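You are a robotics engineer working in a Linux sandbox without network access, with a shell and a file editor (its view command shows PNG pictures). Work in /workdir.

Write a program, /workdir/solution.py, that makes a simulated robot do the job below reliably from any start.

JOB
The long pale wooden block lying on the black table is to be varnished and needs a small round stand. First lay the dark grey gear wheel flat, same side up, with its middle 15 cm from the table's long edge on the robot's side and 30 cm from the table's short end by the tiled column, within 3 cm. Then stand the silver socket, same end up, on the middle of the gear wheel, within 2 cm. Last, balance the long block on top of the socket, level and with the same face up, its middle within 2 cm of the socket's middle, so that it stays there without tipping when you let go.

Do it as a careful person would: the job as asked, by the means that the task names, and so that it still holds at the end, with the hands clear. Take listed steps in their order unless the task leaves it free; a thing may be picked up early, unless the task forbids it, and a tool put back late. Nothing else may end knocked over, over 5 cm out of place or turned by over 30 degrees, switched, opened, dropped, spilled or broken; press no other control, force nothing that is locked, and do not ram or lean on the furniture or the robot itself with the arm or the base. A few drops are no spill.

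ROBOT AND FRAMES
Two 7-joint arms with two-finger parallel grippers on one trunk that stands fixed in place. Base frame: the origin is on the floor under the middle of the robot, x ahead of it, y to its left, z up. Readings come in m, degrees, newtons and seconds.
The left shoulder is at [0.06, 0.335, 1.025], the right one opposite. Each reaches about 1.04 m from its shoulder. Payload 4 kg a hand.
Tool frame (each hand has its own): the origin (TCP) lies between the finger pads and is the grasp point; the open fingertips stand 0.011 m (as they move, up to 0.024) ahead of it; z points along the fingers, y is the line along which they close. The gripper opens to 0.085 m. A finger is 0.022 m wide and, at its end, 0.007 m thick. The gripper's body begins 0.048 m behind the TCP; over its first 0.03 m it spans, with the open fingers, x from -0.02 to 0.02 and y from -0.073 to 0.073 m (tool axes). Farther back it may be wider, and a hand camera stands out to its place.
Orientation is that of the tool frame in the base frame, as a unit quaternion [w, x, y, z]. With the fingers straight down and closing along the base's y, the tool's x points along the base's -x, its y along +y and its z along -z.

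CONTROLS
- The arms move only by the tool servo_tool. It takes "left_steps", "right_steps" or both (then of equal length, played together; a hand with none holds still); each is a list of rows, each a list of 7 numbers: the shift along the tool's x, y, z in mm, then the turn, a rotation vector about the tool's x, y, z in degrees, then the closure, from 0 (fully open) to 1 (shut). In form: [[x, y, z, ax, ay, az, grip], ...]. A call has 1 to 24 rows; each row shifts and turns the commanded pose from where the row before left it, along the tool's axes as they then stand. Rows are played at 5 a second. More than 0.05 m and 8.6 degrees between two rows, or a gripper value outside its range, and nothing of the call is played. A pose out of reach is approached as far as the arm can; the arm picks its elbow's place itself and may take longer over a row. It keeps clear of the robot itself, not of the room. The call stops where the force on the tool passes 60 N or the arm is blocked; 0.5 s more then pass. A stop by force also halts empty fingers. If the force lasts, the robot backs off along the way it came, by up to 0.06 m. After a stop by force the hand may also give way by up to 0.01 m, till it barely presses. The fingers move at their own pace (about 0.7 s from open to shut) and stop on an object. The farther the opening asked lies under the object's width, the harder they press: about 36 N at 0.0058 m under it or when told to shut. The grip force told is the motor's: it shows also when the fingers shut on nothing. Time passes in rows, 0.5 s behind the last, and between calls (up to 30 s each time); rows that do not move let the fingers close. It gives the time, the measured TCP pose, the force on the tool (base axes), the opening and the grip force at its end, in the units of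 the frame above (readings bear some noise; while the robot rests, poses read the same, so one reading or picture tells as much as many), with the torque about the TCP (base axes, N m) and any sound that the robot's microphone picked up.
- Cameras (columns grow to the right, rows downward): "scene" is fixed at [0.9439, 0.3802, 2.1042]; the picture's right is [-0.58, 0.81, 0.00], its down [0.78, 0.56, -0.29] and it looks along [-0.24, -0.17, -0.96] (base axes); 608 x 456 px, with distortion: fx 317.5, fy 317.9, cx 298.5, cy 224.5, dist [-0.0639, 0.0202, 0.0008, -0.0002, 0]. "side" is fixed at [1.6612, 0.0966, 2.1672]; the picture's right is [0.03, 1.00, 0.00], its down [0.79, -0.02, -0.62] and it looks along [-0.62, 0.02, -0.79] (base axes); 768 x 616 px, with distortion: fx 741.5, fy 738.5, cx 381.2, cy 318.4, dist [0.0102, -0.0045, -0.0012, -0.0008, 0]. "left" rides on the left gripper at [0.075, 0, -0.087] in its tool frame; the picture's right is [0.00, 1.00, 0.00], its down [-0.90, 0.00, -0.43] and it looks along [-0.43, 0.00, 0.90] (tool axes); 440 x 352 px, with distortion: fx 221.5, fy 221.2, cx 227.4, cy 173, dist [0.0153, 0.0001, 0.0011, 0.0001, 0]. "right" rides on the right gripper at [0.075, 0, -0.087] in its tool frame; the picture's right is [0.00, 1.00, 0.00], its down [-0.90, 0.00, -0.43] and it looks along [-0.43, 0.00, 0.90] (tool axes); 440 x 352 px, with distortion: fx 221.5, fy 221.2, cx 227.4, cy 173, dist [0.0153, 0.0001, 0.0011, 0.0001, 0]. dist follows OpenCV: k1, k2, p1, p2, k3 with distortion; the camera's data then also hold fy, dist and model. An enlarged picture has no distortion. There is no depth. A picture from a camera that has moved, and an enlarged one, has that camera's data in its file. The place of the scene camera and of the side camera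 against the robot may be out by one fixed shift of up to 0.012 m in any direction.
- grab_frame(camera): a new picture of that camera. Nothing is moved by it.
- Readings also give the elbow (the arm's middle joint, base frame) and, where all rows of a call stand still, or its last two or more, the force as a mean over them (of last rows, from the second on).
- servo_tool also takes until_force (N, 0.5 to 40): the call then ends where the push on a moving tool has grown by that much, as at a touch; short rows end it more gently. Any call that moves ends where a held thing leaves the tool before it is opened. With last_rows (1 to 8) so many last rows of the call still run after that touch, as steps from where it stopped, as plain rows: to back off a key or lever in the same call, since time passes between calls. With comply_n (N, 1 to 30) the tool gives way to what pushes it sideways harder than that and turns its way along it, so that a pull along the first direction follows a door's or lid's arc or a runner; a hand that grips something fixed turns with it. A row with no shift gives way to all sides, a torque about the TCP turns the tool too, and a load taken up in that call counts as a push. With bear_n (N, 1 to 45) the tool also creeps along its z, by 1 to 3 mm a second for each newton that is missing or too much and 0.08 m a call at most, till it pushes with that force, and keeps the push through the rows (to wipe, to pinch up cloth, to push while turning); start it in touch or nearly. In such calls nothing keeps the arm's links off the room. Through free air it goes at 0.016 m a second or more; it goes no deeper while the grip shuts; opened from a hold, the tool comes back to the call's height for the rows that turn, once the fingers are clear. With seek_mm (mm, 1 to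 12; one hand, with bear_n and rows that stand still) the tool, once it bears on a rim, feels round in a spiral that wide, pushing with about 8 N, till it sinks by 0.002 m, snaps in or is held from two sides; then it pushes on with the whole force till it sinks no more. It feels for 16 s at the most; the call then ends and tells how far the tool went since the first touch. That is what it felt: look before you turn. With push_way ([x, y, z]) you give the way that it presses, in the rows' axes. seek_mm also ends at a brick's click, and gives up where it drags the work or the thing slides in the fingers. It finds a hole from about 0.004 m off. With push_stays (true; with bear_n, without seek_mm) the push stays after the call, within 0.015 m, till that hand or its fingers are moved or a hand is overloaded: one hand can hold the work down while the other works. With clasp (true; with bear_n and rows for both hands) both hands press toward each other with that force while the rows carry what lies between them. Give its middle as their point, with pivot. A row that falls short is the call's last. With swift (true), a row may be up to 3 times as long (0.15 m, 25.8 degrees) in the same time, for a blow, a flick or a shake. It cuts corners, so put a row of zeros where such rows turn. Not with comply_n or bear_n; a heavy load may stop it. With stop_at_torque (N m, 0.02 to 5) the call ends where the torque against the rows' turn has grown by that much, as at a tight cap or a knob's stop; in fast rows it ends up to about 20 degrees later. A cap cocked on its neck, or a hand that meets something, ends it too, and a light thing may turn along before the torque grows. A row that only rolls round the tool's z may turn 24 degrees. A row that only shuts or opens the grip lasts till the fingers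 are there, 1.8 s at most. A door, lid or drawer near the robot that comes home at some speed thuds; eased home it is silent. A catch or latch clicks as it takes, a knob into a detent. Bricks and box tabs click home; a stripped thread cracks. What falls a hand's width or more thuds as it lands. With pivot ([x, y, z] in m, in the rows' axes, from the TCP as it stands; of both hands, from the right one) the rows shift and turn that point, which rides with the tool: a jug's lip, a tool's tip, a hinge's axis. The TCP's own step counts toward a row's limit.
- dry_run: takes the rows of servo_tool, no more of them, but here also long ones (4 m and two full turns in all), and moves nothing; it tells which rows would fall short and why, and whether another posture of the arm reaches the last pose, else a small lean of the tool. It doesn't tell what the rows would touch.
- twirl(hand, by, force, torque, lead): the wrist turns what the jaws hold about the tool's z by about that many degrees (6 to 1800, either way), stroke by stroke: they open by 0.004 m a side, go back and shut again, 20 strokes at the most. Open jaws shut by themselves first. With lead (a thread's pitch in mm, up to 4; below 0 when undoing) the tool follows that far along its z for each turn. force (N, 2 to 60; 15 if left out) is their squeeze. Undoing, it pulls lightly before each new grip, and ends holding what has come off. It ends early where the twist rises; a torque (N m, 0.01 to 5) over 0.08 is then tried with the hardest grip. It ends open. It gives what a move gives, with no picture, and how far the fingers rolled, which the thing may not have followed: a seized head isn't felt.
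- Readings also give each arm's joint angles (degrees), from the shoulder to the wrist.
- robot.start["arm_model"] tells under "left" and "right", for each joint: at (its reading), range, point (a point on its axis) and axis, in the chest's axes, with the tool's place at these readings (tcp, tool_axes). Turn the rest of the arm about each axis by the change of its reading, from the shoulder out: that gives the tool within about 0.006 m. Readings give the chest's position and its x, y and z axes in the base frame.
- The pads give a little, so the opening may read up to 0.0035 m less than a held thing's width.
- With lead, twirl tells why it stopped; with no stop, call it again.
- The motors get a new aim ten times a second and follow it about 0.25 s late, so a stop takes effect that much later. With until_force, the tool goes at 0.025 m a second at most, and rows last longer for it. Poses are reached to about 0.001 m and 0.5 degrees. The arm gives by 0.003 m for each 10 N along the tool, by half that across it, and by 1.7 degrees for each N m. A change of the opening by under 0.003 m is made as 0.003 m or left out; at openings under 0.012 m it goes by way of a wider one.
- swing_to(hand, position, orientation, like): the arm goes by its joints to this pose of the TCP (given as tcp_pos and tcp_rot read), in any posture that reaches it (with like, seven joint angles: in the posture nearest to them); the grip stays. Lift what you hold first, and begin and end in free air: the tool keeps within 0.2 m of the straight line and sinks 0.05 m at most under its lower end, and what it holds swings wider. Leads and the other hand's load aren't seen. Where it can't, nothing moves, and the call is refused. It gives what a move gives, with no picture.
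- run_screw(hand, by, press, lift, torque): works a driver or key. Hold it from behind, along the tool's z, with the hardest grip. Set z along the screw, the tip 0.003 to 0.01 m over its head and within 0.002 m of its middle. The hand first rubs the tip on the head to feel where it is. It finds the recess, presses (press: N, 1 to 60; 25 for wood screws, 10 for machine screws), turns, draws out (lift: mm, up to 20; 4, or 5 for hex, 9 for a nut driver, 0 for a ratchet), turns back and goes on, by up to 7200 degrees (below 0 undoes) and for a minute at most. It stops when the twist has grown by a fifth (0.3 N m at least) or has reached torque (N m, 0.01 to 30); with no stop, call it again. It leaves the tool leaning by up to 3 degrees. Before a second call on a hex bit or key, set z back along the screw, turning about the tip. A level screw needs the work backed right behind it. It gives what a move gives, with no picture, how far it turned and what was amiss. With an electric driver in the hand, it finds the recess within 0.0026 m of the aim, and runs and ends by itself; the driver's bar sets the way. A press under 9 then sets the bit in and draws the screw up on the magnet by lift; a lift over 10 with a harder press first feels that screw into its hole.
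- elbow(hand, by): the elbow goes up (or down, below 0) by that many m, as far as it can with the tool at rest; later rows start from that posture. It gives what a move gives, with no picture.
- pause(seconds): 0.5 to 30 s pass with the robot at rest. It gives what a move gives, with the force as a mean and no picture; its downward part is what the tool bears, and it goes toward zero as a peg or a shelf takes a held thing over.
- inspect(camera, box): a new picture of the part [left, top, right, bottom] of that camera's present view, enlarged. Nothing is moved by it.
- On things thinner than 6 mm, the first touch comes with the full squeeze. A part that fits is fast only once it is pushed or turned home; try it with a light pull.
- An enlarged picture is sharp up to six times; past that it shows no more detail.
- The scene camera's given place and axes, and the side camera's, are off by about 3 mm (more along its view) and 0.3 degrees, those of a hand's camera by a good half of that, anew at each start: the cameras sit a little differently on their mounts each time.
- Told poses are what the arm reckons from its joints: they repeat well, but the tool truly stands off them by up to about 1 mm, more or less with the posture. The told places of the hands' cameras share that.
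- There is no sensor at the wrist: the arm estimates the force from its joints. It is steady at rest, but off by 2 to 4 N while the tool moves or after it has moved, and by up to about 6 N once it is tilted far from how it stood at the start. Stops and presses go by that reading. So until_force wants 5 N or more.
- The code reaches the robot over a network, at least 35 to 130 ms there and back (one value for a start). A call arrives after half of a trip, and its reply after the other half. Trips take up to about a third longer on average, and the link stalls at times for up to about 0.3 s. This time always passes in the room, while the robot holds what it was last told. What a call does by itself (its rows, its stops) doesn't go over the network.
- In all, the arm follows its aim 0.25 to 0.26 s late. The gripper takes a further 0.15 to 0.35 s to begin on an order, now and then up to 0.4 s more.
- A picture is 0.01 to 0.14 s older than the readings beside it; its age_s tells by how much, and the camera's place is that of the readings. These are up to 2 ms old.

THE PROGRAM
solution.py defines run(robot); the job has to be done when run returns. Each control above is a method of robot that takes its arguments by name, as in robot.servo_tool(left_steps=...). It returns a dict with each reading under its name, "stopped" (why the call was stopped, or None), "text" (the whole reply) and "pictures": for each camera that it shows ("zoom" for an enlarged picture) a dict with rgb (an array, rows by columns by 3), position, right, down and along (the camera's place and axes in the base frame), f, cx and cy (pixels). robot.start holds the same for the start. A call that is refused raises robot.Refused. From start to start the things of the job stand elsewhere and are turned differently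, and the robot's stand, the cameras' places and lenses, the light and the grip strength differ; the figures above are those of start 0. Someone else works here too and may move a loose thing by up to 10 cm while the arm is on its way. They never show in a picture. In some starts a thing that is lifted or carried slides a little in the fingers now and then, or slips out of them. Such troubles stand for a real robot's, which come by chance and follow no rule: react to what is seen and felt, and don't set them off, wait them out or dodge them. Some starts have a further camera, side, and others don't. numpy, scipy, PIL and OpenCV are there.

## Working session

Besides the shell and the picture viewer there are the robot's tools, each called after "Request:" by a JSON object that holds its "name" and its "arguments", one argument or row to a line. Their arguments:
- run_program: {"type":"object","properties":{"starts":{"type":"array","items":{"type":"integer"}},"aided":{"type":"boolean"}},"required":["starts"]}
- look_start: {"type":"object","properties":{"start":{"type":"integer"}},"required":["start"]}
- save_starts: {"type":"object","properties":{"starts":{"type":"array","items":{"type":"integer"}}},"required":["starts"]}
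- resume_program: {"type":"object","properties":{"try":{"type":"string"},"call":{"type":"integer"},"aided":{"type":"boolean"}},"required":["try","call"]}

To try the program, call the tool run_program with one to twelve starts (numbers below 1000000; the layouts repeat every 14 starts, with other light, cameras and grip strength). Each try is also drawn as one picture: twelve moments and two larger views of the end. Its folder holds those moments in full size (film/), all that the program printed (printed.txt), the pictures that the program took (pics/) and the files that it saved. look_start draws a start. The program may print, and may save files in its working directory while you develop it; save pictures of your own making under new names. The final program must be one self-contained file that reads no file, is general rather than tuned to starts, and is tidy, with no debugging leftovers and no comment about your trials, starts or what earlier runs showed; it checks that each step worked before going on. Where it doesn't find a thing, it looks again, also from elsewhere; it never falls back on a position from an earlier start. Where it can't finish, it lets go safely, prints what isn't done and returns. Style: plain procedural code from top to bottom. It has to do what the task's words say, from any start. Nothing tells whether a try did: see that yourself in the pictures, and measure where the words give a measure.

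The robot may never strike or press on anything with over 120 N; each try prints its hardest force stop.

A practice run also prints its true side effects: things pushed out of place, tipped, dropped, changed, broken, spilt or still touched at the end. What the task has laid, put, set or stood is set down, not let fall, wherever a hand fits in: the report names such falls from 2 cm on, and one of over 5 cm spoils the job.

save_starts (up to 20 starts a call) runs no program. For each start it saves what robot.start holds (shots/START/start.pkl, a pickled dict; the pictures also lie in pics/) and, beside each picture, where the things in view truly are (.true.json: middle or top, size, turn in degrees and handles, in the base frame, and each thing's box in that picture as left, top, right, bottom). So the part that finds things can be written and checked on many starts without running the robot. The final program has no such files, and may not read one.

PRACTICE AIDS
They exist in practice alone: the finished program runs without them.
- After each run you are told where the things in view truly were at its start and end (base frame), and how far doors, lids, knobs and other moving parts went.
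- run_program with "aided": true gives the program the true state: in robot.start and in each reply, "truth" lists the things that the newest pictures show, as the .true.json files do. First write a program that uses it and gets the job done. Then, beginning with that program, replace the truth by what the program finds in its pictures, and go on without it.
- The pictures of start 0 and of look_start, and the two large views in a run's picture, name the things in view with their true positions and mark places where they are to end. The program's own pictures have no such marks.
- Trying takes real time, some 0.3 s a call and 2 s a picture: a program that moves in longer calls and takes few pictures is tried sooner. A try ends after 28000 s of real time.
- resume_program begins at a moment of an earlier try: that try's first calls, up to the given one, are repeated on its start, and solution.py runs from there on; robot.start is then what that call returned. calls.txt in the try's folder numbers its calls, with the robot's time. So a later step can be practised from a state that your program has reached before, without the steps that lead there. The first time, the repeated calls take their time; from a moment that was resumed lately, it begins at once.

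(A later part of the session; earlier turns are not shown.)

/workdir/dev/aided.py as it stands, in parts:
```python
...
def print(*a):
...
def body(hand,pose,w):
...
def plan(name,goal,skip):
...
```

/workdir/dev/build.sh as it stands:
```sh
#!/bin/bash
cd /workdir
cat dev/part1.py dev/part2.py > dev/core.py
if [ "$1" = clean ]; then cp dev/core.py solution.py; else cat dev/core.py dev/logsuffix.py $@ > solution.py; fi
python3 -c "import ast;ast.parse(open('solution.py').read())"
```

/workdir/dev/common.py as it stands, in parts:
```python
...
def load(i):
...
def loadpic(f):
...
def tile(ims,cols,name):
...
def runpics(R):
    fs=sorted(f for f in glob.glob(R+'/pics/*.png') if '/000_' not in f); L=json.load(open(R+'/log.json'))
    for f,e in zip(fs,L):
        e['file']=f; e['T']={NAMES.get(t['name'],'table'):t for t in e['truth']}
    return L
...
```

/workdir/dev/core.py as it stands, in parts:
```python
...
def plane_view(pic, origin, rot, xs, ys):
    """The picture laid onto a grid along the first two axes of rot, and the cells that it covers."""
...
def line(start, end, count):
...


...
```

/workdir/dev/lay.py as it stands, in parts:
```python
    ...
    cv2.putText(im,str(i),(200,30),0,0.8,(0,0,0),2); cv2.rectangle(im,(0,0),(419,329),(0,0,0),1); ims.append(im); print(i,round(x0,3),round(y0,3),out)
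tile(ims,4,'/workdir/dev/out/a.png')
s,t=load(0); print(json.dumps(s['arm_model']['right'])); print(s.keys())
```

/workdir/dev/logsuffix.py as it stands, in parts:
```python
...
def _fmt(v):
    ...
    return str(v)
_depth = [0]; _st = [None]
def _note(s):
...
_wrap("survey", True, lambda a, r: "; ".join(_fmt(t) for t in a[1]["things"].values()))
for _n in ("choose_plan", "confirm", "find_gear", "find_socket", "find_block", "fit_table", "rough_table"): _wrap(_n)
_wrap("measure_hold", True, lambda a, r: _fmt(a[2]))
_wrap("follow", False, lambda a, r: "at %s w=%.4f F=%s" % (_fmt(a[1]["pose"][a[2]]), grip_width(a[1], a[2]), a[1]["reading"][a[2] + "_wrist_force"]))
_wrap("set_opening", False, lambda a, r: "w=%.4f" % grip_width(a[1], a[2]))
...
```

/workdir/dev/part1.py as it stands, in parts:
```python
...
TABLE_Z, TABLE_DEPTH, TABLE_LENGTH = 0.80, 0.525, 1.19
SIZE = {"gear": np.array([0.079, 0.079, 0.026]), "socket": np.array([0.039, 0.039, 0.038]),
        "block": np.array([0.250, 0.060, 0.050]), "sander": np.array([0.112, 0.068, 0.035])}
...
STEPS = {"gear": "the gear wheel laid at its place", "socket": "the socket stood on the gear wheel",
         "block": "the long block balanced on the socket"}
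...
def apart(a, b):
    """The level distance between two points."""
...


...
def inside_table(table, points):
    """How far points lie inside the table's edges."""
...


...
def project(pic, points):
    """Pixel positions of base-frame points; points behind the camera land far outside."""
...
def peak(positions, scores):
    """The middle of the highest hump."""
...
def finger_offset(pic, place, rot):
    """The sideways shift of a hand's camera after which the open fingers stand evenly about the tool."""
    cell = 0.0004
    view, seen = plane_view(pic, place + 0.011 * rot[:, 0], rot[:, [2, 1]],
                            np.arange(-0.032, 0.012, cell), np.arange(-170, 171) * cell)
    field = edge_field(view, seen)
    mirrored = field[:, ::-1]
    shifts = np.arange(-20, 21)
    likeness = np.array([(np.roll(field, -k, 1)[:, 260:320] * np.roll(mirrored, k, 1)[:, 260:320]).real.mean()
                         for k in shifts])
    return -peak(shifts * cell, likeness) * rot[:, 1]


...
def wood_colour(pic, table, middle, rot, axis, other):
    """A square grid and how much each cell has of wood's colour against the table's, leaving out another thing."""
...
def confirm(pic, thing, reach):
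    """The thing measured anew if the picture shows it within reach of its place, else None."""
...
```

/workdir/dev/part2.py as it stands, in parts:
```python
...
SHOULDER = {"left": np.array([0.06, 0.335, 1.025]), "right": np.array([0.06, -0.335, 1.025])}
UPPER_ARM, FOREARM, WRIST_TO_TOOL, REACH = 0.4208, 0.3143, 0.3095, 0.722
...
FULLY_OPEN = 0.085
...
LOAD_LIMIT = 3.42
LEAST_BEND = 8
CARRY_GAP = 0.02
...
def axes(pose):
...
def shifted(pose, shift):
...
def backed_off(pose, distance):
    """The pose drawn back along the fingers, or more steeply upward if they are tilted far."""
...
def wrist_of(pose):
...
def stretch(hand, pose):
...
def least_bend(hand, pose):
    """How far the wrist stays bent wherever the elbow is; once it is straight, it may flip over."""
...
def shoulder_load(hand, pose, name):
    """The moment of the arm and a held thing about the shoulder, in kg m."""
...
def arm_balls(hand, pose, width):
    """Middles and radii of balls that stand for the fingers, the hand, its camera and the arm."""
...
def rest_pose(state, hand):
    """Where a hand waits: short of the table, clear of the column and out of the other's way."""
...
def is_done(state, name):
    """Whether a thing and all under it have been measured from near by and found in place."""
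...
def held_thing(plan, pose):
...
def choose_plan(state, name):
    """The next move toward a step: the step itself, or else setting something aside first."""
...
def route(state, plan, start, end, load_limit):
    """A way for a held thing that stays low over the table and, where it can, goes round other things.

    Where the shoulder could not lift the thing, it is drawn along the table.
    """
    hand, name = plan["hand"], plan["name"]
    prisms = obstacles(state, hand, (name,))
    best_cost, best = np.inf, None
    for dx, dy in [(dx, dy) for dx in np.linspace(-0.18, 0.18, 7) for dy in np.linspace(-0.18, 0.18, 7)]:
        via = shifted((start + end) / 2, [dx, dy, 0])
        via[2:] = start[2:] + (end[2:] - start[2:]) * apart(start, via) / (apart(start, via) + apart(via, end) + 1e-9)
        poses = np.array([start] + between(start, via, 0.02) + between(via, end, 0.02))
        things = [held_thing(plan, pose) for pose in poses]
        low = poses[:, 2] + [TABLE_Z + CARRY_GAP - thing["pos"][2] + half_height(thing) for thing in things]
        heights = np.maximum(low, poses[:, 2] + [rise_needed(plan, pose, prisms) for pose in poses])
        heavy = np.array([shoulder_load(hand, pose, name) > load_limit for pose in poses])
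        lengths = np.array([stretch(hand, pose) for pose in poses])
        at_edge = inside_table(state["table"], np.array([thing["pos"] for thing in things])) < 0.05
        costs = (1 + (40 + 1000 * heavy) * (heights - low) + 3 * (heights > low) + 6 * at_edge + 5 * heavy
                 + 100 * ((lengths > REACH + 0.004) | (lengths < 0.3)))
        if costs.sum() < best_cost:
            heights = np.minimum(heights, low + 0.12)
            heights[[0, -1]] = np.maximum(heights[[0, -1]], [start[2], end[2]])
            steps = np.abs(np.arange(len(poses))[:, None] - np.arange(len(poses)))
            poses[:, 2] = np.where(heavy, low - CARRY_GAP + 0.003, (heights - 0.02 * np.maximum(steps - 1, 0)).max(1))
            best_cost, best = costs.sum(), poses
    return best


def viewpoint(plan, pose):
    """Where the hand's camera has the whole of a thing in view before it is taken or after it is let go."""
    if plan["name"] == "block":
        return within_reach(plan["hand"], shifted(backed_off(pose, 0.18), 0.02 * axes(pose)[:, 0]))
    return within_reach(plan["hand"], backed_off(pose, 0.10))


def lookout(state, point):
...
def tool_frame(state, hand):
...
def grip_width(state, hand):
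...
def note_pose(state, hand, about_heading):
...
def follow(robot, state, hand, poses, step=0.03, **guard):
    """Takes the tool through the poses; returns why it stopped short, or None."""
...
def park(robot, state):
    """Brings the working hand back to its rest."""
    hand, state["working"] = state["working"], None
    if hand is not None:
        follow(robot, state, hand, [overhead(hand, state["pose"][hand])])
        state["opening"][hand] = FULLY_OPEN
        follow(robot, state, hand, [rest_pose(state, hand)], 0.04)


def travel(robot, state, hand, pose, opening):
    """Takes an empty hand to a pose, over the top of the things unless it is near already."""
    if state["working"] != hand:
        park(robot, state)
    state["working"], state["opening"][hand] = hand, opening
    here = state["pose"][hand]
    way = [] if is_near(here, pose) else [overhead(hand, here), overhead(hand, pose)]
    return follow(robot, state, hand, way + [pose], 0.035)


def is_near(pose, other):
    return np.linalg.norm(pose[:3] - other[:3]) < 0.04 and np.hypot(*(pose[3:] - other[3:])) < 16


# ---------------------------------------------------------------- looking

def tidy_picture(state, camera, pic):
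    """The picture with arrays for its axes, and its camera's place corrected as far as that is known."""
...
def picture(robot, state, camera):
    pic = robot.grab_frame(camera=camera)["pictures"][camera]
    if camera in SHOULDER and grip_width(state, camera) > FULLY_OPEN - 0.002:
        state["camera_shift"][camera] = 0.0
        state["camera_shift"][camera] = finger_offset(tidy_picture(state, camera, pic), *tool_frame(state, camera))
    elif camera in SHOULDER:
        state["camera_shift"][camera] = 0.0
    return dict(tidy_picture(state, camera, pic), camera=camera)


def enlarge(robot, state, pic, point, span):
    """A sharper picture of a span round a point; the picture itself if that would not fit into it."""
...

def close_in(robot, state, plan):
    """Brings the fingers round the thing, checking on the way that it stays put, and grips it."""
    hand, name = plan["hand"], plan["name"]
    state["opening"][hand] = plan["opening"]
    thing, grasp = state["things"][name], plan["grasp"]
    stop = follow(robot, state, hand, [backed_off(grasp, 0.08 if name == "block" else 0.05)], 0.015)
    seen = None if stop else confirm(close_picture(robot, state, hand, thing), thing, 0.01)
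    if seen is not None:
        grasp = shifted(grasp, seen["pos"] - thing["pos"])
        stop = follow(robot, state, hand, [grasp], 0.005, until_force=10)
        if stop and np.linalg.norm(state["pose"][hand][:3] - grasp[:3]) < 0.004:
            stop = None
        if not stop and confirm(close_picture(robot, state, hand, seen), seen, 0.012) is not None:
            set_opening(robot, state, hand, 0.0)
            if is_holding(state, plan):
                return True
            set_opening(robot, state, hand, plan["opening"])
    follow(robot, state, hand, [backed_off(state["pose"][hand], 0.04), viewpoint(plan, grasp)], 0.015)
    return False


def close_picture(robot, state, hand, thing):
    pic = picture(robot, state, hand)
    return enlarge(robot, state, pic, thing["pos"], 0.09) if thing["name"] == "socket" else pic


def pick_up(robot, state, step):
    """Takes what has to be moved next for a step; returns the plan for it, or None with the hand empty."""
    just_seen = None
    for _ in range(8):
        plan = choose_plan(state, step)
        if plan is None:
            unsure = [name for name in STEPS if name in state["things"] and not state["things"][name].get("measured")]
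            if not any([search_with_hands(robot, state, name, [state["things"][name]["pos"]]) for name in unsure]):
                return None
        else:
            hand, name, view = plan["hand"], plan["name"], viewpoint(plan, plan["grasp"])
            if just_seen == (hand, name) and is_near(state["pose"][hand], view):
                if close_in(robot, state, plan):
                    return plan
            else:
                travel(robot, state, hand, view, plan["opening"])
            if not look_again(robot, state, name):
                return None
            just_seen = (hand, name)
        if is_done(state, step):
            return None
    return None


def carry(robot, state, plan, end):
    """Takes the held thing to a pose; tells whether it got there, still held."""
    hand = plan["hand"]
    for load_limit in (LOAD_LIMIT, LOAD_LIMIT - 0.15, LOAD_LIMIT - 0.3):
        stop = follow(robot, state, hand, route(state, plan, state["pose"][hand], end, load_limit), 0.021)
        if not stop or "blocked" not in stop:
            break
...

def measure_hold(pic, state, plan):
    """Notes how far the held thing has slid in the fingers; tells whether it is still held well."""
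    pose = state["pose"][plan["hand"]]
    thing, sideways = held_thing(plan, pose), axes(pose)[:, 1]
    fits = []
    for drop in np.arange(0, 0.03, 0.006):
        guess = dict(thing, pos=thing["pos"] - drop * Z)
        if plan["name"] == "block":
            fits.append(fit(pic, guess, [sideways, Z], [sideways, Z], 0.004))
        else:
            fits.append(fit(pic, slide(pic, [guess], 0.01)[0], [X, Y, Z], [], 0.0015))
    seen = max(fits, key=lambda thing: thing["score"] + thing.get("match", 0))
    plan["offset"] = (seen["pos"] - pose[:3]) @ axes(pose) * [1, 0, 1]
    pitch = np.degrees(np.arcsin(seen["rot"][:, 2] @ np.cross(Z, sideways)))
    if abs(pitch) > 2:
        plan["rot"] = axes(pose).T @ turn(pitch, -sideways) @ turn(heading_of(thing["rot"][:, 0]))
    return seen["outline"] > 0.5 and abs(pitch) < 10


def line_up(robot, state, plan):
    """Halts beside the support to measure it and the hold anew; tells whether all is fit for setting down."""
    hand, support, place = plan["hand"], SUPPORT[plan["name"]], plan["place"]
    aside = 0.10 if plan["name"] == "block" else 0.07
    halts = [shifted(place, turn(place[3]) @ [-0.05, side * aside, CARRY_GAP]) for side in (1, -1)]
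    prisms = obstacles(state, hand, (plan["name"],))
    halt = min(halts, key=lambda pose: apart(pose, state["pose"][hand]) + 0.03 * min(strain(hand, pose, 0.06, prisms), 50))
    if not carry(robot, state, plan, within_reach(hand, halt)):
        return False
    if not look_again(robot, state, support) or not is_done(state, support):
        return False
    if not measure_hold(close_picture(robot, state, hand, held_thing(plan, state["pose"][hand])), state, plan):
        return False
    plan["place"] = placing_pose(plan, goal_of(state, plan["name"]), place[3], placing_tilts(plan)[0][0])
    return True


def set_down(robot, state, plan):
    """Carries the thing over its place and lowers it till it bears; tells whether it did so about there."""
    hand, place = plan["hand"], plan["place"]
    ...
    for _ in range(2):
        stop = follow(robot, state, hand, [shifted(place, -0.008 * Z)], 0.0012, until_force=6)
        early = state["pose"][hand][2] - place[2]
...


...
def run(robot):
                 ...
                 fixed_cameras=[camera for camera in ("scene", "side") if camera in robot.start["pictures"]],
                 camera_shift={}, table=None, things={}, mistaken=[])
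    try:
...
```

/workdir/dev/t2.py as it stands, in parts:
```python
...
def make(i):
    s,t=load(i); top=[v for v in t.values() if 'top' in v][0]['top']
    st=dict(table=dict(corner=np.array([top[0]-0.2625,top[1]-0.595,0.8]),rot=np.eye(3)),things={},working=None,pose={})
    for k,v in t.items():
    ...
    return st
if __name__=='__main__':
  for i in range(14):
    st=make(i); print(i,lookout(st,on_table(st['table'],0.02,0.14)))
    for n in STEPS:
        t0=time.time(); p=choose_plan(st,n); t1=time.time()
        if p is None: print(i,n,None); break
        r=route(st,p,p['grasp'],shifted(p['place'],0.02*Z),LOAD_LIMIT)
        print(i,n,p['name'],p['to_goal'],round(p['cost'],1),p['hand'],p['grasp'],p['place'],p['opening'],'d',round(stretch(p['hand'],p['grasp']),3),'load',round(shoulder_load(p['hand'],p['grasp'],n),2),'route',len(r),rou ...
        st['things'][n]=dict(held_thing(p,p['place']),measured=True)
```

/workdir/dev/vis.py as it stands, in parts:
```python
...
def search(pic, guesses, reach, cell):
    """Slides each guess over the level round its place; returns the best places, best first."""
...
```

```bash
cd /workdir && python3 - <<'EOF'
def sub(s,a,b,n=1):
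    assert s.count(a)==n,(a,s.count(a))
    return s.replace(a,b)
s=open('dev/part2.py').read()
a=s.index('        heavy = np.array([shoulder_load'); b=s.index('def viewpoint')
s=s[:a]+'''        heavy = np.array([shoulder_load(hand, pose, name) > load_limit for pose in poses])
        awkward = np.array([stretch(hand, pose) > REACH + 0.004 or least_bend(hand, pose) < LEAST_BEND for pose in poses])
        at_edge = inside_table(state["table"], np.array([thing["pos"] for thing in things])) < 0.05
        strides = np.linalg.norm(np.gradient(poses[:, :2], axis=0), axis=1) + 0.001
        cost = strides @ (1 + (40 + 1000 * heavy) * (heights - low) + 3 * (heights > low) + 6 * at_edge + 5 * heavy + 100 * awkward)
        if cost < best_cost:
            drawn = heavy & (heights <= low)
            heights = np.maximum(np.minimum(heights, low + 0.12), min(start[2], end[2]))
            heights[[0, -1]] = np.maximum(heights[[0, -1]], [start[2], end[2]])
            steps = np.abs(np.arange(len(poses))[:, None] - np.arange(len(poses)))
            poses[:, 2] = np.where(drawn, low - CARRY_GAP + 0.003, (heights - 0.02 * np.maximum(steps - 1, 0)).max(1))
            best_cost, best = cost, poses
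    return best


'''+s[b:]
s=sub(s,'''        follow(robot, state, hand, [rest_pose(state, hand)], 0.04)


def travel''','''        follow(robot, state, hand, [rest_pose(state, hand)], 0.04)
        joints = state["reading"][hand + "_joint angles"]
        if abs(joints[4]) > 100 or joints[5] < 0:
            untwist(robot, state, hand)


def untwist(robot, state, hand):
    """Turns a wrist that has flipped over back, high up and well away from the column."""
    rest = rest_pose(state, hand)
    roomy = np.array([0.42, max(rest[1], state["table"]["corner"][1] + 0.25), TABLE_Z + 0.3, 0, 0])
    follow(robot, state, hand, [roomy], 0.04)
    state["reading"] = robot.swing_to(hand=hand, position=roomy[:3].tolist(), orientation=[0, 1, 0, 0],
                                      like=[0, 15, 0, 85, 0, 80, 0])
    note_pose(state, hand, 0)
    follow(robot, state, hand, [rest], 0.04)


def travel''')
s=sub(s,'''    pic = robot.grab_frame(camera=camera)["pictures"][camera]
    if camera in SHOULDER and grip_width(state, camera) > FULLY_OPEN - 0.002:
        state["camera_shift"][camera] = 0.0
        state["camera_shift"][camera] = finger_offset(tidy_picture(state, camera, pic), *tool_frame(state, camera))
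    elif camera in SHOULDER:
        state["camera_shift"][camera] = 0.0
    return dict(tidy_picture(state, camera, pic), camera=camera)
''','''    """A new picture; that of a hand's camera is set right by the fingers and cut off above the gripper's body."""
    pic = dict(robot.grab_frame(camera=camera)["pictures"][camera], camera=camera)
    if camera in SHOULDER:
        place, rot = tool_frame(state, camera)
        state["camera_shift"][camera] = 0.0
        pic = tidy_picture(state, camera, pic)
        if grip_width(state, camera) > FULLY_OPEN - 0.002:
            state["finger_offset"][camera] = finger_offset(pic, place, rot)
        state["camera_shift"][camera] = state["finger_offset"].get(camera, 0.0) * rot[:, 1]
        pic["rgb"] = pic["rgb"][:int(project(pic, place + rot @ [0.015, 0, -0.048])[1])]
    return tidy_picture(state, camera, pic)
''')
s=sub(s,'''        if not stop and confirm(close_picture(robot, state, hand, seen), seen, 0.012) is not None:
''','''        if not stop and is_between_fingers(robot, state, hand, seen):
''')
s=sub(s,'''    follow(robot, state, hand, [backed_off(state["pose"][hand], 0.04), viewpoint(plan, grasp)], 0.015)
    return False


def close_picture(robot, state, hand, thing):
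    pic = picture(robot, state, hand)
    return enlarge(robot, state, pic, thing["pos"], 0.09) if thing["name"] == "socket" else pic
''','''    state["failed"].append((hand, grasp))
    follow(robot, state, hand, [backed_off(state["pose"][hand], 0.04), viewpoint(plan, grasp)], 0.015)
    return False
''')
s=sub(s,'''def close_in(robot, state, plan):''','''def close_picture(robot, state, hand, thing):
    pic = picture(robot, state, hand)
    return enlarge(robot, state, pic, thing["pos"], 0.09) if thing["name"] == "socket" else pic


def lengthwise_shift(robot, state, hand, block):
    """How far the block at the fingers lies along its length from where it should be.

    The hand's camera misses both its ends, so the fixed cameras look at what the arm does not hide of it.
    """
    axis, shifts = np.arange(-125, 126) * 0.002, np.arange(-55, 56) * 0.002
    half_length, half_width, half_depth = SIZE["block"] / 2
    top = block["pos"] + half_depth * block["rot"][:, 2]
    balls, radii = arm_balls(hand, state["pose"][hand], FULLY_OPEN)
    misfit = 50 * np.abs(shifts)
    for camera in state["fixed_cameras"]:
        pic = enlarge(robot, state, picture(robot, state, camera), top, 0.5)
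        grid, wood = wood_colour(pic, state["table"], top, block["rot"], axis, state["things"].get("sander"))
        points, wood = grid[:, 125], wood[:, 120:131].mean(1)
        ray = (top - pic["position"]) / np.linalg.norm(top - pic["position"])
        in_sight = (np.linalg.norm(np.cross(points[:, None] - balls, ray), axis=-1) > radii + 0.005).all(1)
        along, across, up = ray @ block["rot"]
        end_face = along * min(2 * half_depth / abs(up), half_width / max(abs(across), 0.01))
        covered = np.abs(axis + end_face / 2 - shifts[:, None]) < half_length + abs(end_face) / 2
        misfit += ~covered @ wood + covered @ ((1 - wood) * in_sight)
    return shifts[np.argmin(misfit)]


def is_between_fingers(robot, state, hand, thing):
    if confirm(close_picture(robot, state, hand, thing), thing, 0.012) is None:
        return False
    return thing["name"] != "block" or abs(lengthwise_shift(robot, state, hand, thing)) < 0.012


def close_in(robot, state, plan):''')
s=sub(s,'''def measure_hold(pic, state, plan):
    """Notes how far the held thing has slid in the fingers; tells whether it is still held well."""
    pose = state["pose"][plan["hand"]]
    thing, sideways = held_thing(plan, pose), axes(pose)[:, 1]
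    fits = []
''','''def measure_hold(robot, state, plan):
    """Notes how far the held thing has slid in the fingers; tells whether it is still held well."""
    pose = state["pose"][plan["hand"]]
    thing, sideways = held_thing(plan, pose), axes(pose)[:, 1]
    pic, fits = close_picture(robot, state, plan["hand"], thing), []
''')
s=sub(s,'''    plan["offset"] = (seen["pos"] - pose[:3]) @ axes(pose) * [1, 0, 1]
''','''    if plan["name"] == "block":
        seen["pos"] = seen["pos"] + lengthwise_shift(robot, state, plan["hand"], seen) * seen["rot"][:, 0]
    if np.linalg.norm(seen["pos"] - thing["pos"]) > 0.007:
        plan["offset"] = (seen["pos"] - pose[:3]) @ axes(pose) * [1, 0, 1]
''')
s=sub(s,'''    return seen["outline"] > 0.5 and abs(pitch) < 10
''','''    return seen["outline"] > 0.5 and abs(pitch) < 10 and apart(seen["pos"], thing["pos"]) < 0.02
''')
s=sub(s,'''    if not measure_hold(close_picture(robot, state, hand, held_thing(plan, state["pose"][hand])), state, plan):
''','''    if not measure_hold(robot, state, plan):
''')
s=sub(s,'[shifted(place, -0.008 * Z)], 0.0012','[shifted(place, -0.015 * Z)], 0.0015')
s=sub(s,'''camera_shift={}, table=None, things={}, mistaken=[])''','''camera_shift={}, finger_offset={}, table=None, things={}, mistaken=[], failed=[])''')
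open('dev/part2.py','w').write(s)
s=open('dev/part1.py').read()
s=sub(s,'''    return -peak(shifts * cell, likeness) * rot[:, 1]
''','''    return -peak(shifts * cell, likeness)
''')
open('dev/part1.py','w').write(s)
s=open('dev/logsuffix.py').read()
s=sub(s,'''"fit_table", "rough_table"''','''"fit_table", "rough_table", "lengthwise_shift", "untwist"''')
s=sub(s,'''lambda a, r: "at %s w=%.4f F=%s" % (_fmt(a[1]["pose"][a[2]]), grip_width(a[1], a[2]), a[1]["reading"][a[2] + "_wrist_force"]))''','''lambda a, r: "at %s w=%.4f F=%s %s" % (_fmt(a[1]["pose"][a[2]]), grip_width(a[1], a[2]), a[1]["reading"][a[2] + "_wrist_force"], _arm(a[1], a[2])))''')
s=sub(s,'''_depth = [0]''','''def _arm(st, hand):
    pose = st["pose"][hand]; out = (wrist_of(pose) - SHOULDER[hand]) / stretch(hand, pose)
    up = Z - out[2] * out; up /= np.linalg.norm(up); e = np.array(st["reading"][hand + "_elbow"]) - SHOULDER[hand]
    return "J=%s psi=%.0f lb=%.0f" % (np.round(st["reading"][hand + "_joint angles"]).astype(int).tolist(), np.degrees(np.arctan2(e @ np.cross(out, up), e @ up)), least_bend(hand, pose))
_depth = [0]''')
s+='''
_ls = lengthwise_shift
def lengthwise_shift(robot, state, hand, block):
    import os
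    with open("ls_%d.pkl" % robot.n, "wb") as f: _pk.dump(({k: v for k, v in state.items() if k != "reading"}, hand, block), f)
    return _ls(robot, state, hand, block)
'''
open('dev/logsuffix.py','w').write(s)
EOF
dev/build.sh
python3 - <<'EOF'
s=open('/workdir/dev/t2.py').read()
s=s.replace("working=None,pose={})","working=None,pose={},failed=[])")
a=s.index("if __name__")
s=s[:a]+'''if __name__=='__main__':
  for i in range(14):
    st=make(i)
    for n in STEPS:
      for k in range(4):
        t0=time.time(); p=choose_plan(st,n); t1=time.time()
        if p is None: print(i,n,None); break
        r=route(st,p,p['grasp'],shifted(p['place'],0.02*Z),LOAD_LIMIT); h=p['hand']
        lb=lambda q:round(least_bend(h,q))
        print(i,p['name'],'goal' if p['to_goal'] else 'SPARE',round(p['cost'],1),h,p['grasp'].round(3).tolist(),p['place'].round(3).tolist(),'d',round(stretch(h,p['grasp']),3),'load',round(shoulder_load(h,p['grasp'],n),2),'r',len(r),round(r[:,2].max()-p['grasp'][2],3),'lb',lb(p['grasp']),lb(viewpoint(p,p['grasp'])),min(map(lb,r)),lb(p['place']),lb(viewpoint(p,p['place'])),round(t1-t0,1))
        st['things'][p['name']]=dict(held_thing(p,p['place']),measured=True)
        if is_done(st,n): break
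'''
open('/workdir/dev/t2.py','w').write(s)
EOF
python3 dev/t2.py
```

```text
0 gear goal 3.3 right [0.594, -0.307, 0.818, 0.0, 5.0] [0.685, -0.13, 0.818, 10.0, 5.0] d 0.518 load 2.45 r 11 0.02 lb 42 56 45 59 71 0.4
0 socket goal 4.4 left [0.786, 0.085, 0.831, -20.0, 25.0] [0.682, -0.128, 0.857, -30.0, 25.0] d 0.643 load 2.93 r 15 0.046 lb 39 43 40 44 49 0.4
0 block goal 7.2 right [0.582, 0.231, 0.838, 88.0, 25.0] [0.683, -0.131, 0.902, 30.0, 25.0] d 0.683 load 3.25 r 21 0.084 lb 56 73 30 33 55 0.4
1 gear goal 14.8 right [0.926, -0.289, 0.821, 0.0, 40.0] [0.635, -0.131, 0.821, -30.0, 40.0] d 0.67 load 3.52 r 19 0.02 lb 25 27 16 22 33 0.2
1 socket goal 2.9 right [0.618, -0.221, 0.828, 60.0, 0.0] [0.634, -0.13, 0.854, 40.0, 0.0] d 0.581 load 2.46 r 7 0.046 lb 56 70 60 66 80 0.8
1 block goal 6.7 left [0.624, 0.191, 0.837, -92.0, 15.0] [0.634, -0.129, 0.901, -40.0, 15.0] d 0.581 load 2.63 r 19 0.084 lb 55 81 55 64 88 0.4
2 gear goal 10.9 right [0.903, -0.229, 0.821, 10.0, 35.0] [0.686, -0.129, 0.821, 60.0, 35.0] d 0.674 load 3.5 r 14 0.02 lb 32 34 23 24 34 0.1
2 socket goal 4.5 left [0.8, 0.098, 0.831, -20.0, 25.0] [0.683, -0.128, 0.857, -30.0, 25.0] d 0.652 load 2.97 r 16 0.046 lb 40 45 43 44 49 0.4
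2 block goal 8.7 right [0.625, 0.213, 0.838, 81.0, 30.0] [0.684, -0.131, 0.902, 40.0, 30.0] d 0.674 load 3.26 r 21 0.084 lb 48 65 19 27 50 0.3
3 gear goal 7.7 right [0.835, -0.059, 0.821, 20.0, 30.0] [0.686, -0.13, 0.821, -20.0, 30.0] d 0.671 load 3.43 r 11 0.02 lb 37 40 28 27 36 0.2
3 socket goal 4.4 left [0.798, 0.06, 0.831, -20.0, 25.0] [0.683, -0.128, 0.857, -30.0, 25.0] d 0.662 load 3.02 r 14 0.046 lb 42 46 45 44 49 0.4
3 block goal 8.4 left [0.661, 0.169, 0.838, -92.0, 25.0] [0.684, -0.129, 0.902, -40.0, 25.0] d 0.614 load 2.81 r 22 0.084 lb 58 83 52 49 67 0.3
4 gear goal 9.0 right [0.871, -0.444, 0.821, -10.0, 30.0] [0.685, -0.18, 0.821, -20.0, 30.0] d 0.667 load 3.41 r 19 0.02 lb 36 40 23 22 32 0.1
4 socket goal 31.0 left [0.976, 0.0, 0.84, -20.0, 55.0] [0.683, -0.173, 0.866, -80.0, 55.0] d 0.722 load 3.47 r 19 0.046 lb 22 17 9 28 34 0.2
4 block goal 4.9 right [0.588, -0.013, 0.836, 88.0, 5.0] [0.684, -0.18, 0.9, 40.0, 5.0] d 0.616 load 2.78 r 13 0.084 lb 60 87 59 69 99 0.5
5 gear goal 2.4 right [0.7, -0.01, 0.82, 30.0, 15.0] [0.685, -0.08, 0.82, 20.0, 15.0] d 0.645 load 3.16 r 5 0.02 lb 50 58 45 43 52 0.4
5 socket goal 7.1 right [0.866, -0.038, 0.83, 20.0, 35.0] [0.682, -0.084, 0.856, 60.0, 35.0] d 0.684 load 3.19 r 12 0.046 lb 35 37 25 26 36 0.3
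5 block goal 5.0 right [0.563, 0.201, 0.838, 88.0, 20.0] [0.683, -0.081, 0.902, 40.0, 20.0] d 0.667 load 3.14 r 19 0.084 lb 56 77 48 45 69 0.4
6 gear goal 2.9 left [0.751, 0.001, 0.82, -30.0, 20.0] [0.635, -0.08, 0.82, -30.0, 20.0] d 0.668 load 3.32 r 9 0.02 lb 49 54 41 38 46 0.3
6 socket goal 14.3 right [0.956, -0.113, 0.829, 10.0, 45.0] [0.63, -0.077, 0.855, -30.0, 45.0] d 0.706 load 3.36 r 19 0.046 lb 28 27 17 30 41 0.2
6 block goal 5.2 left [0.646, 0.213, 0.837, -92.0, 10.0] [0.634, -0.08, 0.901, -40.0, 10.0] d 0.603 load 2.71 r 19 0.084 lb 59 85 61 69 94 0.3
7 gear goal 3.8 right [0.635, -0.345, 0.82, -20.0, 15.0] [0.636, -0.13, 0.82, 10.0, 15.0] d 0.509 load 2.5 r 13 0.02 lb 31 43 34 34 45 0.4
7 socket goal 3.3 right [0.782, -0.135, 0.83, 20.0, 20.0] [0.633, -0.131, 0.856, 20.0, 20.0] d 0.651 load 2.93 r 9 0.046 lb 46 53 32 29 40 0.4
7 block goal 6.0 left [0.662, 0.1, 0.837, -92.0, 15.0] [0.635, -0.129, 0.901, -40.0, 15.0] d 0.634 load 2.89 r 16 0.084 lb 61 87 63 64 88 0.4
8 gear goal 2.6 right [0.757, -0.223, 0.819, -10.0, 10.0] [0.636, -0.08, 0.819, 0.0, 10.0] d 0.663 load 3.19 r 11 0.02 lb 59 69 49 47 58 0.3
8 socket goal 25.3 right [0.983, -0.043, 0.827, 10.0, 55.0] [0.63, -0.076, 0.853, -40.0, 55.0] d 0.718 load 3.46 r 19 0.046 lb 20 16 12 42 52 0.2
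8 block goal 3.0 right [0.542, 0.104, 0.836, 88.0, 5.0] [0.635, -0.08, 0.9, 50.0, 5.0] d 0.644 load 2.92 r 14 0.084 lb 64 92 61 66 99 0.5
9 gear goal 11.5 right [0.912, -0.222, 0.821, 10.0, 35.0] [0.685, -0.08, 0.821, -20.0, 35.0] d 0.684 load 3.54 r 15 0.02 lb 34 36 22 27 36 0.1
9 socket goal 15.0 left [0.948, 0.033, 0.829, -20.0, 45.0] [0.683, -0.075, 0.855, -70.0, 45.0] d 0.719 load 3.41 r 17 0.046 lb 33 30 19 23 30 0.2
9 block goal 8.4 left [0.736, 0.238, 0.838, -92.0, 20.0] [0.683, -0.079, 0.902, -40.0, 20.0] d 0.688 load 3.13 r 20 0.084 lb 75 97 58 55 77 0.2
10 gear goal 17.5 right [0.941, -0.314, 0.821, 0.0, 40.0] [0.635, -0.131, 0.821, -30.0, 40.0] d 0.683 load 3.59 r 20 0.02 lb 28 29 16 22 33 0.1
10 socket goal 2.9 right [0.629, -0.232, 0.828, 50.0, 0.0] [0.634, -0.13, 0.854, 30.0, 0.0] d 0.589 load 2.5 r 7 0.046 lb 58 71 61 66 80 0.9
10 block goal 3.6 right [0.528, 0.034, 0.835, 88.0, 0.0] [0.634, -0.13, 0.899, 50.0, 0.0] d 0.608 load 2.72 r 13 0.084 lb 61 90 63 72 103 0.5
11 gear goal 2.5 right [0.545, -0.17, 0.817, 20.0, 0.0] [0.636, -0.13, 0.817, 20.0, 0.0] d 0.522 load 2.42 r 7 0.02 lb 48 62 50 61 74 0.6
11 socket goal 3.0 right [0.753, -0.094, 0.83, 20.0, 15.0] [0.634, -0.131, 0.856, 20.0, 15.0] d 0.662 load 2.93 r 9 0.046 lb 54 62 41 38 50 0.5
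11 block goal 11.3 left [0.763, 0.122, 0.838, -85.0, 20.0] [0.635, -0.129, 0.902, -50.0, 20.0] d 0.709 load 3.28 r 17 0.084 lb 76 91 57 54 76 0.1
12 gear goal 24.6 right [0.887, -0.126, 0.821, -30.0, 45.0] [0.587, 0.07, 0.821, -10.0, 45.0] d 0.713 load 3.64 r 22 0.02 lb 52 55 17 23 32 0.1
12 socket goal 8.9 left [0.858, -0.008, 0.83, -20.0, 35.0] [0.584, 0.074, 0.856, -70.0, 35.0] d 0.694 load 3.24 r 17 0.046 lb 37 39 18 22 34 0.3
12 block goal 3.3 left [0.701, 0.207, 0.835, -92.0, 0.0] [0.585, 0.07, 0.899, -60.0, 0.0] d 0.665 load 2.99 r 13 0.084 lb 71 97 71 68 102 0.2
13 gear goal 6.9 right [0.848, -0.181, 0.821, 10.0, 25.0] [0.685, -0.18, 0.821, -10.0, 25.0] d 0.676 load 3.41 r 11 0.02 lb 45 48 27 24 33 0.2
13 socket goal 5.4 left [0.797, -0.023, 0.831, -30.0, 30.0] [0.681, -0.177, 0.857, -40.0, 30.0] d 0.67 load 3.09 r 12 0.046 lb 38 41 37 38 42 0.4
13 block goal 5.9 right [0.636, 0.066, 0.837, 88.0, 15.0] [0.684, -0.181, 0.901, 30.0, 15.0] d 0.666 load 3.08 r 16 0.084 lb 62 88 43 50 76 0.4
```

Request:
{"name": "run_program", "arguments": {
  "starts": [102,104,106,107,110,97]
}}

```text
start 102: the program ran to its end; ended at 119 s after 89 calls; force stops 0; side effects: none; picture: runs/011_start102/film.png
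truly, at the start (base frame, m): gear wheel middle [0.87, -0.444, 0.811], turned 177.0 degrees; far black table top top [0.797, 0.115, 0.8], turned 0.0 degrees; socket middle [0.982, -0.002, 0.819], turned 69.0 degrees; wooden block middle [0.588, -0.013, 0.825], turned 88.0 degrees
truly, at the end (base frame, m): gear wheel middle [0.689, -0.179, 0.811], turned 166.0 degrees; far black table top top [0.797, 0.115, 0.8], turned 0.0 degrees; socket middle [0.689, -0.183, 0.845], turned 9.0 degrees; wooden block middle [0.692, -0.183, 0.889], turned 40.0 degrees
Done: the gear wheel laid at its place
Done: the socket stood on the gear wheel
Done: the long block balanced on the socket

start 104: the program ran to its end; ended at 150 s after 115 calls; force stops 0; side effects: none; picture: runs/011_start104/film.png
truly, at the start (base frame, m): gear wheel middle [0.751, 0.001, 0.811], turned 22.0 degrees; far black table top top [0.748, 0.215, 0.8], turned 0.0 degrees; socket middle [0.962, -0.112, 0.819], turned 34.0 degrees; wooden block middle [0.646, 0.212, 0.825], turned 88.0 degrees
truly, at the end (base frame, m): gear wheel middle [0.636, -0.075, 0.811], turned 22.0 degrees; far black table top top [0.748, 0.215, 0.8], turned 0.0 degrees; socket middle [0.637, -0.075, 0.845], turned -11.0 degrees; wooden block middle [0.638, -0.072, 0.889], turned 140.0 degrees
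Done: the gear wheel laid at its place
Done: the socket stood on the gear wheel
Done: the long block balanced on the socket

start 106: the program ran to its end; ended at 136 s after 99 calls; force stops 0; side effects: none; picture: runs/011_start106/film.png
truly, at the start (base frame, m): gear wheel middle [0.757, -0.223, 0.811], turned -87.0 degrees; far black table top top [0.747, 0.215, 0.8], turned 0.0 degrees; socket middle [0.99, -0.042, 0.819], turned -28.0 degrees; wooden block middle [0.542, 0.104, 0.825], turned 88.0 degrees
truly, at the end (base frame, m): gear wheel middle [0.638, -0.077, 0.811], turned -69.0 degrees; far black table top top [0.747, 0.215, 0.8], turned 0.0 degrees; socket middle [0.639, -0.079, 0.845], turned -85.0 degrees; wooden block middle [0.644, -0.072, 0.889], turned 52.0 degrees
Done: the gear wheel laid at its place
Done: the socket stood on the gear wheel
Done: the long block balanced on the socket

start 107: the program ran to its end; ended at 129 s after 97 calls; force stops 0; side effects: none; picture: runs/011_start107/film.png
truly, at the start (base frame, m): gear wheel middle [0.911, -0.222, 0.811], turned 16.0 degrees; far black table top top [0.797, 0.215, 0.8], turned 0.0 degrees; socket middle [0.953, 0.031, 0.819], turned 157.0 degrees; wooden block middle [0.736, 0.237, 0.825], turned 88.0 degrees
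truly, at the end (base frame, m): gear wheel middle [0.687, -0.078, 0.811], turned -12.0 degrees; far black table top top [0.797, 0.215, 0.8], turned 0.0 degrees; socket middle [0.689, -0.078, 0.845], turned 108.0 degrees; wooden block middle [0.687, -0.078, 0.889], turned 140.0 degrees
Done: the gear wheel laid at its place
Done: the socket stood on the gear wheel
Done: the long block balanced on the socket

start 110: the program ran to its end; ended at 141 s after 112 calls; force stops 0; side effects: none; picture: runs/011_start110/film.png
truly, at the start (base frame, m): gear wheel middle [0.886, -0.125, 0.811], turned -76.0 degrees; far black table top top [0.697, 0.365, 0.8], turned 0.0 degrees; socket middle [0.862, -0.01, 0.819], turned -156.0 degrees; wooden block middle [0.701, 0.207, 0.825], turned 88.0 degrees; sanding block middle [0.83, 0.36, 0.817], turned 90.0 degrees
truly, at the end (base frame, m): gear wheel middle [0.59, 0.072, 0.811], turned -34.0 degrees; far black table top top [0.697, 0.365, 0.8], turned 0.0 degrees; socket middle [0.588, 0.071, 0.845], turned 155.0 degrees; wooden block middle [0.591, 0.072, 0.889], turned 20.0 degrees
Done: the gear wheel laid at its place
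Done: the socket stood on the gear wheel
Done: the long block balanced on the socket

start 97: the program ran to its end; ended at 154 s after 121 calls; force stops 0; side effects: none; picture: runs/011_start97/film.png
truly, at the start (base frame, m): gear wheel middle [0.847, -0.181, 0.811], turned -73.0 degrees; far black table top top [0.797, 0.115, 0.8], turned 0.0 degrees; socket middle [0.801, -0.025, 0.819], turned -32.0 degrees; wooden block middle [0.636, 0.067, 0.825], turned 88.0 degrees
truly, at the end (base frame, m): gear wheel middle [0.687, -0.176, 0.811], turned -64.0 degrees; far black table top top [0.797, 0.115, 0.8], turned 0.0 degrees; socket middle [0.688, -0.176, 0.845], turned -42.0 degrees; wooden block middle [0.689, -0.177, 0.889], turned 20.0 degrees
Done: the gear wheel laid at its place
Done: the socket stood on the gear wheel
Done: the long block balanced on the socket
```

```bash
cd /workdir && python3 dev/chk.py 011 | cut -c1-500; grep -h "lengthwise_shift" runs/011_*/notes.txt | sed 's/block(.*) = /= /' | cut -c1-80; python3 - <<'EOF'
import glob,re,numpy as np
for R in sorted(glob.glob('runs/011_*')):
    out=[]
    for l in open(R+'/notes.txt'):
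        m=re.search(r'follow\((\w+).*J=\[(.*?)\] psi=(-?\d+) lb=(-?\d+)',l)
        if m: out.append((m.group(1)[0],[int(x) for x in m.group(2).split(',')],int(m.group(3)),int(m.group(4))))
    J=np.array([o[1] for o in out])
    print(R[-3:],'Jmin',J.min(0),'Jmax',J.max(0)); print('   psi',' '.join('%s%d'%(o[0],o[2]) for o in out))
EOF
```

```text
011_start97 30.3 close_in!|right gear |left socket |right block |right block 
011_start102 right gear |left socket |right block 
011_start104 left gear |right socket |left block |97.5 line_up!|left block 
011_start106 36.4 close_in!|right gear |right socket |right block 
011_start107 34.4 close_in!|right gear |left socket |left block 
011_start110 32.3 close_in!|right gear |left socket |103.2 close_in!|left block 
  96.1     - lengthwise_shift(right, = 0.0020  [0.1s]
 102.5       - lengthwise_shift(right, = 0.0000  [0.1s]
  91.2     - lengthwise_shift(left, = 0.0000  [0.1s]
  97.5       - lengthwise_shift(left, = 0.0200  [0.1s]
 126.5     - lengthwise_shift(left, = 0.0000  [0.1s]
 131.8       - lengthwise_shift(left, = 0.0020  [0.1s]
 110.6     - lengthwise_shift(right, = -0.0060  [0.1s]
 117.9       - lengthwise_shift(right, = 0.0040  [0.1s]
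 104.3     - lengthwise_shift(left, = 0.0020  [0.1s]
 111.7       - lengthwise_shift(left, = 0.0020  [0.1s]
  99.7     - lengthwise_shift(left, = -0.0120  [0.1s]
 117.5     - lengthwise_shift(left, = 0.0000  [0.1s]
 124.9       - lengthwise_shift(left, = 0.0000  [0.1s]
  98.6     - lengthwise_shift(right, = 0.0000  [0.1s]
 105.2       - lengthwise_shift(right, = -0.0180  [0.1s]
 131.9     - lengthwise_shift(right, = -0.0020  [0.1s]
 137.6       - lengthwise_shift(right, = -0.0040  [0.1s]
102 Jmin [-66   5 -82  26   1  20 -81] Jmax [23 85 -1 99 46 98 54]
   psi l-6 r7 r24 r24 r8 r26 r25 r26 r3 r2 r4 r6 r2 l-23 l-25 l-30 l-81 l-74 l-75 l-73 l-73 l-14 r29 r29 r28 r16 r20 r20 r21 r21 r2
104 Jmin [-46   4 -48  33  -2  21 -86] Jmax [ 77  75  46 100  42  88  69]
   psi l-6 r2 r9 r9 r2 l-34 l-34 l-34 l-28 l-28 l-27 l-29 l-5 r11 r12 r12 r-31 r-30 r-32 r-28 r-27 r-4 l-38 l-37 l-37 l-23 l-26 l-27 l-27 l-28 l-3 l-25 l-25 l-25 l-21 l-20 l-20 l-21 l-21 l-1
106 Jmin [-46   5 -39  26 -58  21 -54] Jmax [ 93  85  95 101   5 105  69]
   psi l-6 r-7 r-26 r-26 r-7 r-41 r-42 r-42 r-40 r-41 r-40 r-35 r-35 r-36 r-35 r-8 r-22 r-59 r-45 r-49 r-87 r-82 r-81 r-83 r-83 r-24 r-34 r-34 r-34 r-36 r-41 r-40 r-41 r-41 r-22
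107 Jmin [-61   4 -68  25   0  26 -91] Jmax [ 52  79  22 100  41 100  78]
   psi l-6 r5 r19 r19 r6 r24 r27 r26 r20 r20 r21 r-15 r-16 r-12 r-10 r0 l-28 l-30 l-33 l-62 l-57 l-56 l-57 l-57 l-12 l-61 l-62 l-60 l-41 l-40 l-39 l-41 l-41 l-7
110 Jmin [ -72    5  -98   26    2   30 -117] Jmax [ 43  74   2  99  57 108  65]
   psi l-6 r4 r14 r14 r5 r10 r1 r2 r7 r7 r6 r7 r7 r8 r10 r3 l-28 l-27 l-29 l-60 l-52 l-52 l-55 l-55 l-20 l-59 l-58 l-58 l-59 l-41 l-40 l-40 l-45 l-50 l-50 l-52 l-52 l-49
t97 Jmin [-50   6 -65  30   3  30 -26] Jmax [ 26  70 -28  98  45 102  44]
   psi l-6 r8 r24 r24 r8 r32 r32 r32 r44 r44 r44 r42 r43 r44 r46 r11 l-31 l-31 l-31 l-30 l-31 l-30 l-29 l-30 l-4 r57 r55 r56 r32 r39 r38 r38 r39 r40 r10 r41 r41 r40 r35 r39 r38 r39 r39 r10
```

View /workdir/runs/011_start110/film.png

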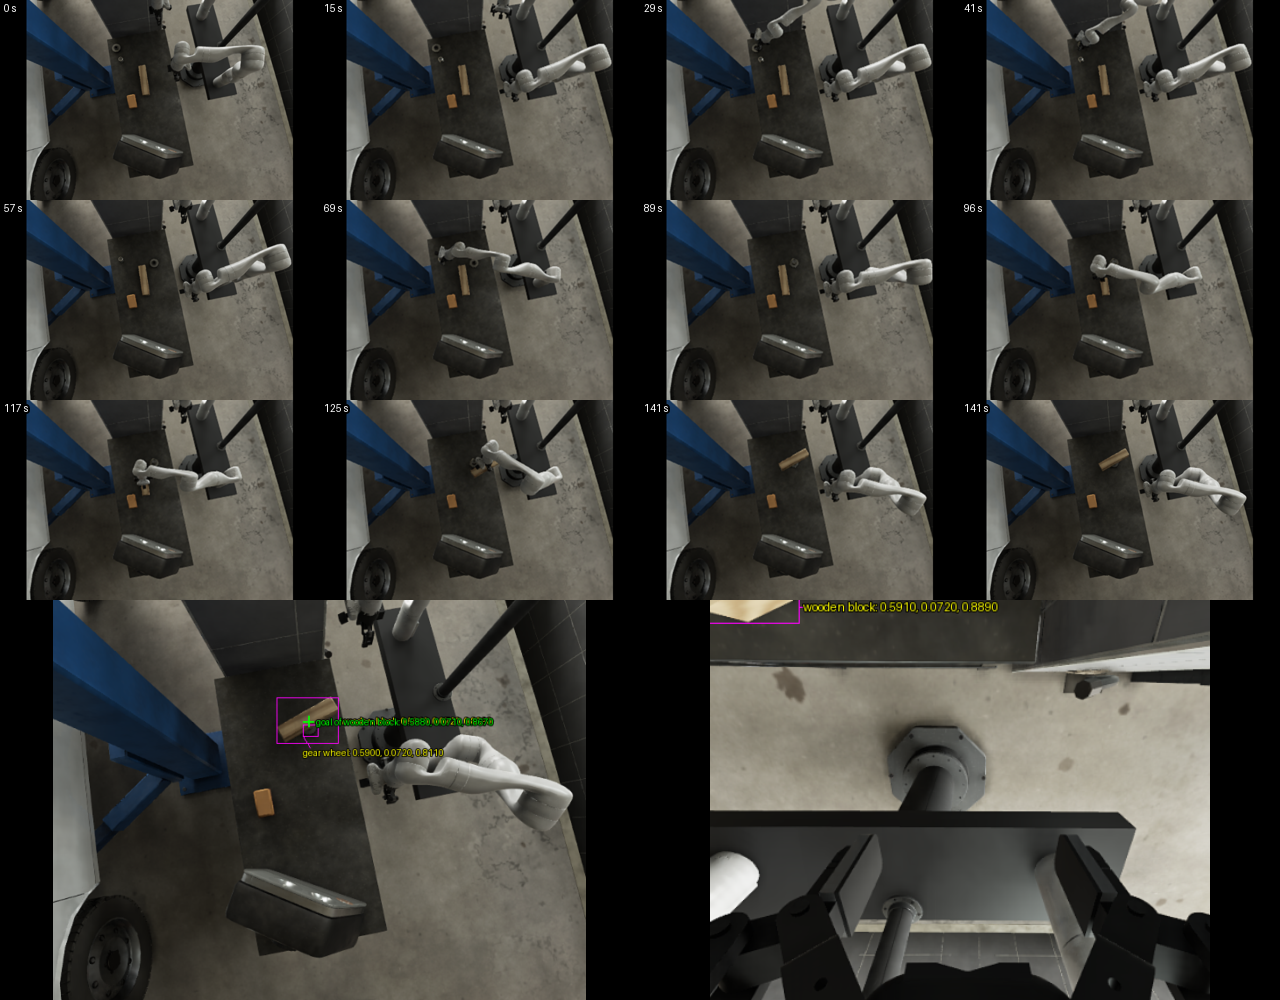

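```bash
cd /workdir && cat > dev/ev13.py <<'EOF'
import sys; sys.path.insert(0,'/workdir/dev')
from common import loadpic,tile,glob,pickle
from core import *
import core,re,os
def cases(pat):
    for f in sorted(glob.glob('/workdir/runs/%s/ls_*.pkl'%pat),key=lambda f:(f.split('/')[-2],int(f.split('_')[-1][:-4]))):
        R=os.path.dirname(f); n=int(f.split('_')[-1][:-4]); st,hand,block=pickle.load(open(f,'rb'))
        calls=[int(m.group(1)) for m in re.finditer(r'\(call (\d+) (grab_frame|inspect)',open(R+'/notes.txt').read())]
        files=sorted((g for g in glob.glob(R+'/pics/*.png') if '/000_' not in g),key=lambda g:int(os.path.basename(g).split('_')[0]))
        fm=dict(zip(calls,files)); pics=[]; k=n+1
        for cam in st['fixed_cameras']:
            assert cam in fm[k],(fm[k],cam); g=fm[k]; k+=1
            if 'zoom' in fm.get(k,''): g=fm[k]; k+=1
            pics.append(dict(tidy_picture(st,cam,loadpic(g)),camera=cam))
        yield R[-3:],n,st,hand,block,pics
def measure(st,hand,block,pics):
    core.picture=lambda r,s,c:[p for p in pics if p['camera']==c][0]; core.enlarge=lambda r,s,p,a,b:p
    return core.lengthwise_shift(None,st,hand,block)
if __name__=='__main__':
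    ims=[]
    for R,n,st,hand,block,pics in cases(sys.argv[1]):
        s=measure(st,hand,block,pics); print(R,n,round(s,3),[round(measure(dict(st,fixed_cameras=[p['camera']]),hand,block,[p]),3) for p in pics])
        top=block['pos']+0.025*block['rot'][:,2]; balls,radii=arm_balls(hand,st['pose'][hand],FULLY_OPEN)
        axis=np.arange(-125,126)*0.002
        if abs(s)<float(sys.argv[2]): continue
        for pic in pics:
            xs=np.arange(-0.2,0.2,0.001); ys=np.arange(-0.05,0.05,0.001)
            v,_=plane_view(pic,top,block['rot'],xs,ys); im=np.clip(np.exp(v)-12,0,255).astype(np.uint8).transpose(1,0,2)[:,:,::-1].copy()
            grid,wood=wood_colour(pic,st['table'],top,block['rot'],axis,st['things'].get('sander'))
            ray=(top-pic['position'])/np.linalg.norm(top-pic['position'])
            sight=(np.linalg.norm(np.cross(grid[:,125][:,None]-balls,ray),axis=-1)>radii+0.005).all(1)
            bar=np.zeros((20,400,3),np.uint8); bar[:10]=(np.repeat(wood[25:225,120:131].mean(1),2)*255)[None,:,None]; bar[10:,:,1]=np.repeat(sight[25:225],2)*200
            for x in (75,325): cv2.line(im,(x,0),(x,18),(0,0,255),1); cv2.line(im,(x,82),(x,100),(0,0,255),1)
            cv2.putText(im,'%s %d %s %.0f'%(R,n,pic['camera'],1000*s),(100,12),0,0.4,(0,255,255))
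            ims.append(cv2.resize(np.vstack([im,bar]),None,fx=1.3,fy=1.3))
    tile(ims,3,'/workdir/dev/out/a.png')
EOF
python3 dev/ev13.py '011_*' 0
```

```text
102 68 0.002 [np.float64(0.002), np.float64(0.0)]
102 77 0.0 [np.float64(0.002), np.float64(-0.058)]
104 65 0.0 [np.float64(0.0), np.float64(0.0)]
104 74 0.02 [np.float64(0.016), np.float64(0.02)]
104 94 0.0 [np.float64(0.0), np.float64(0.0)]
104 103 0.002 [np.float64(0.0), np.float64(0.002)]
106 78 -0.006 [np.float64(0.0), np.float64(-0.006)]
106 87 0.004 [np.float64(0.006), np.float64(0.0)]
107 76 0.002 [np.float64(0.0), np.float64(0.002)]
107 85 0.002 [np.float64(0.002), np.float64(0.0)]
110 78 -0.012 [np.float64(-0.01), np.float64(-0.074)]
110 91 0.0 [np.float64(0.0), np.float64(-0.062)]
110 100 0.0 [np.float64(0.0), np.float64(0.0)]
t97 72 0.0 [np.float64(0.0), np.float64(0.0)]
t97 81 -0.018 [np.float64(-0.008), np.float64(-0.038)]
t97 100 -0.002 [np.float64(-0.002), np.float64(-0.052)]
t97 109 -0.004 [np.float64(-0.004), np.float64(-0.06)]
```

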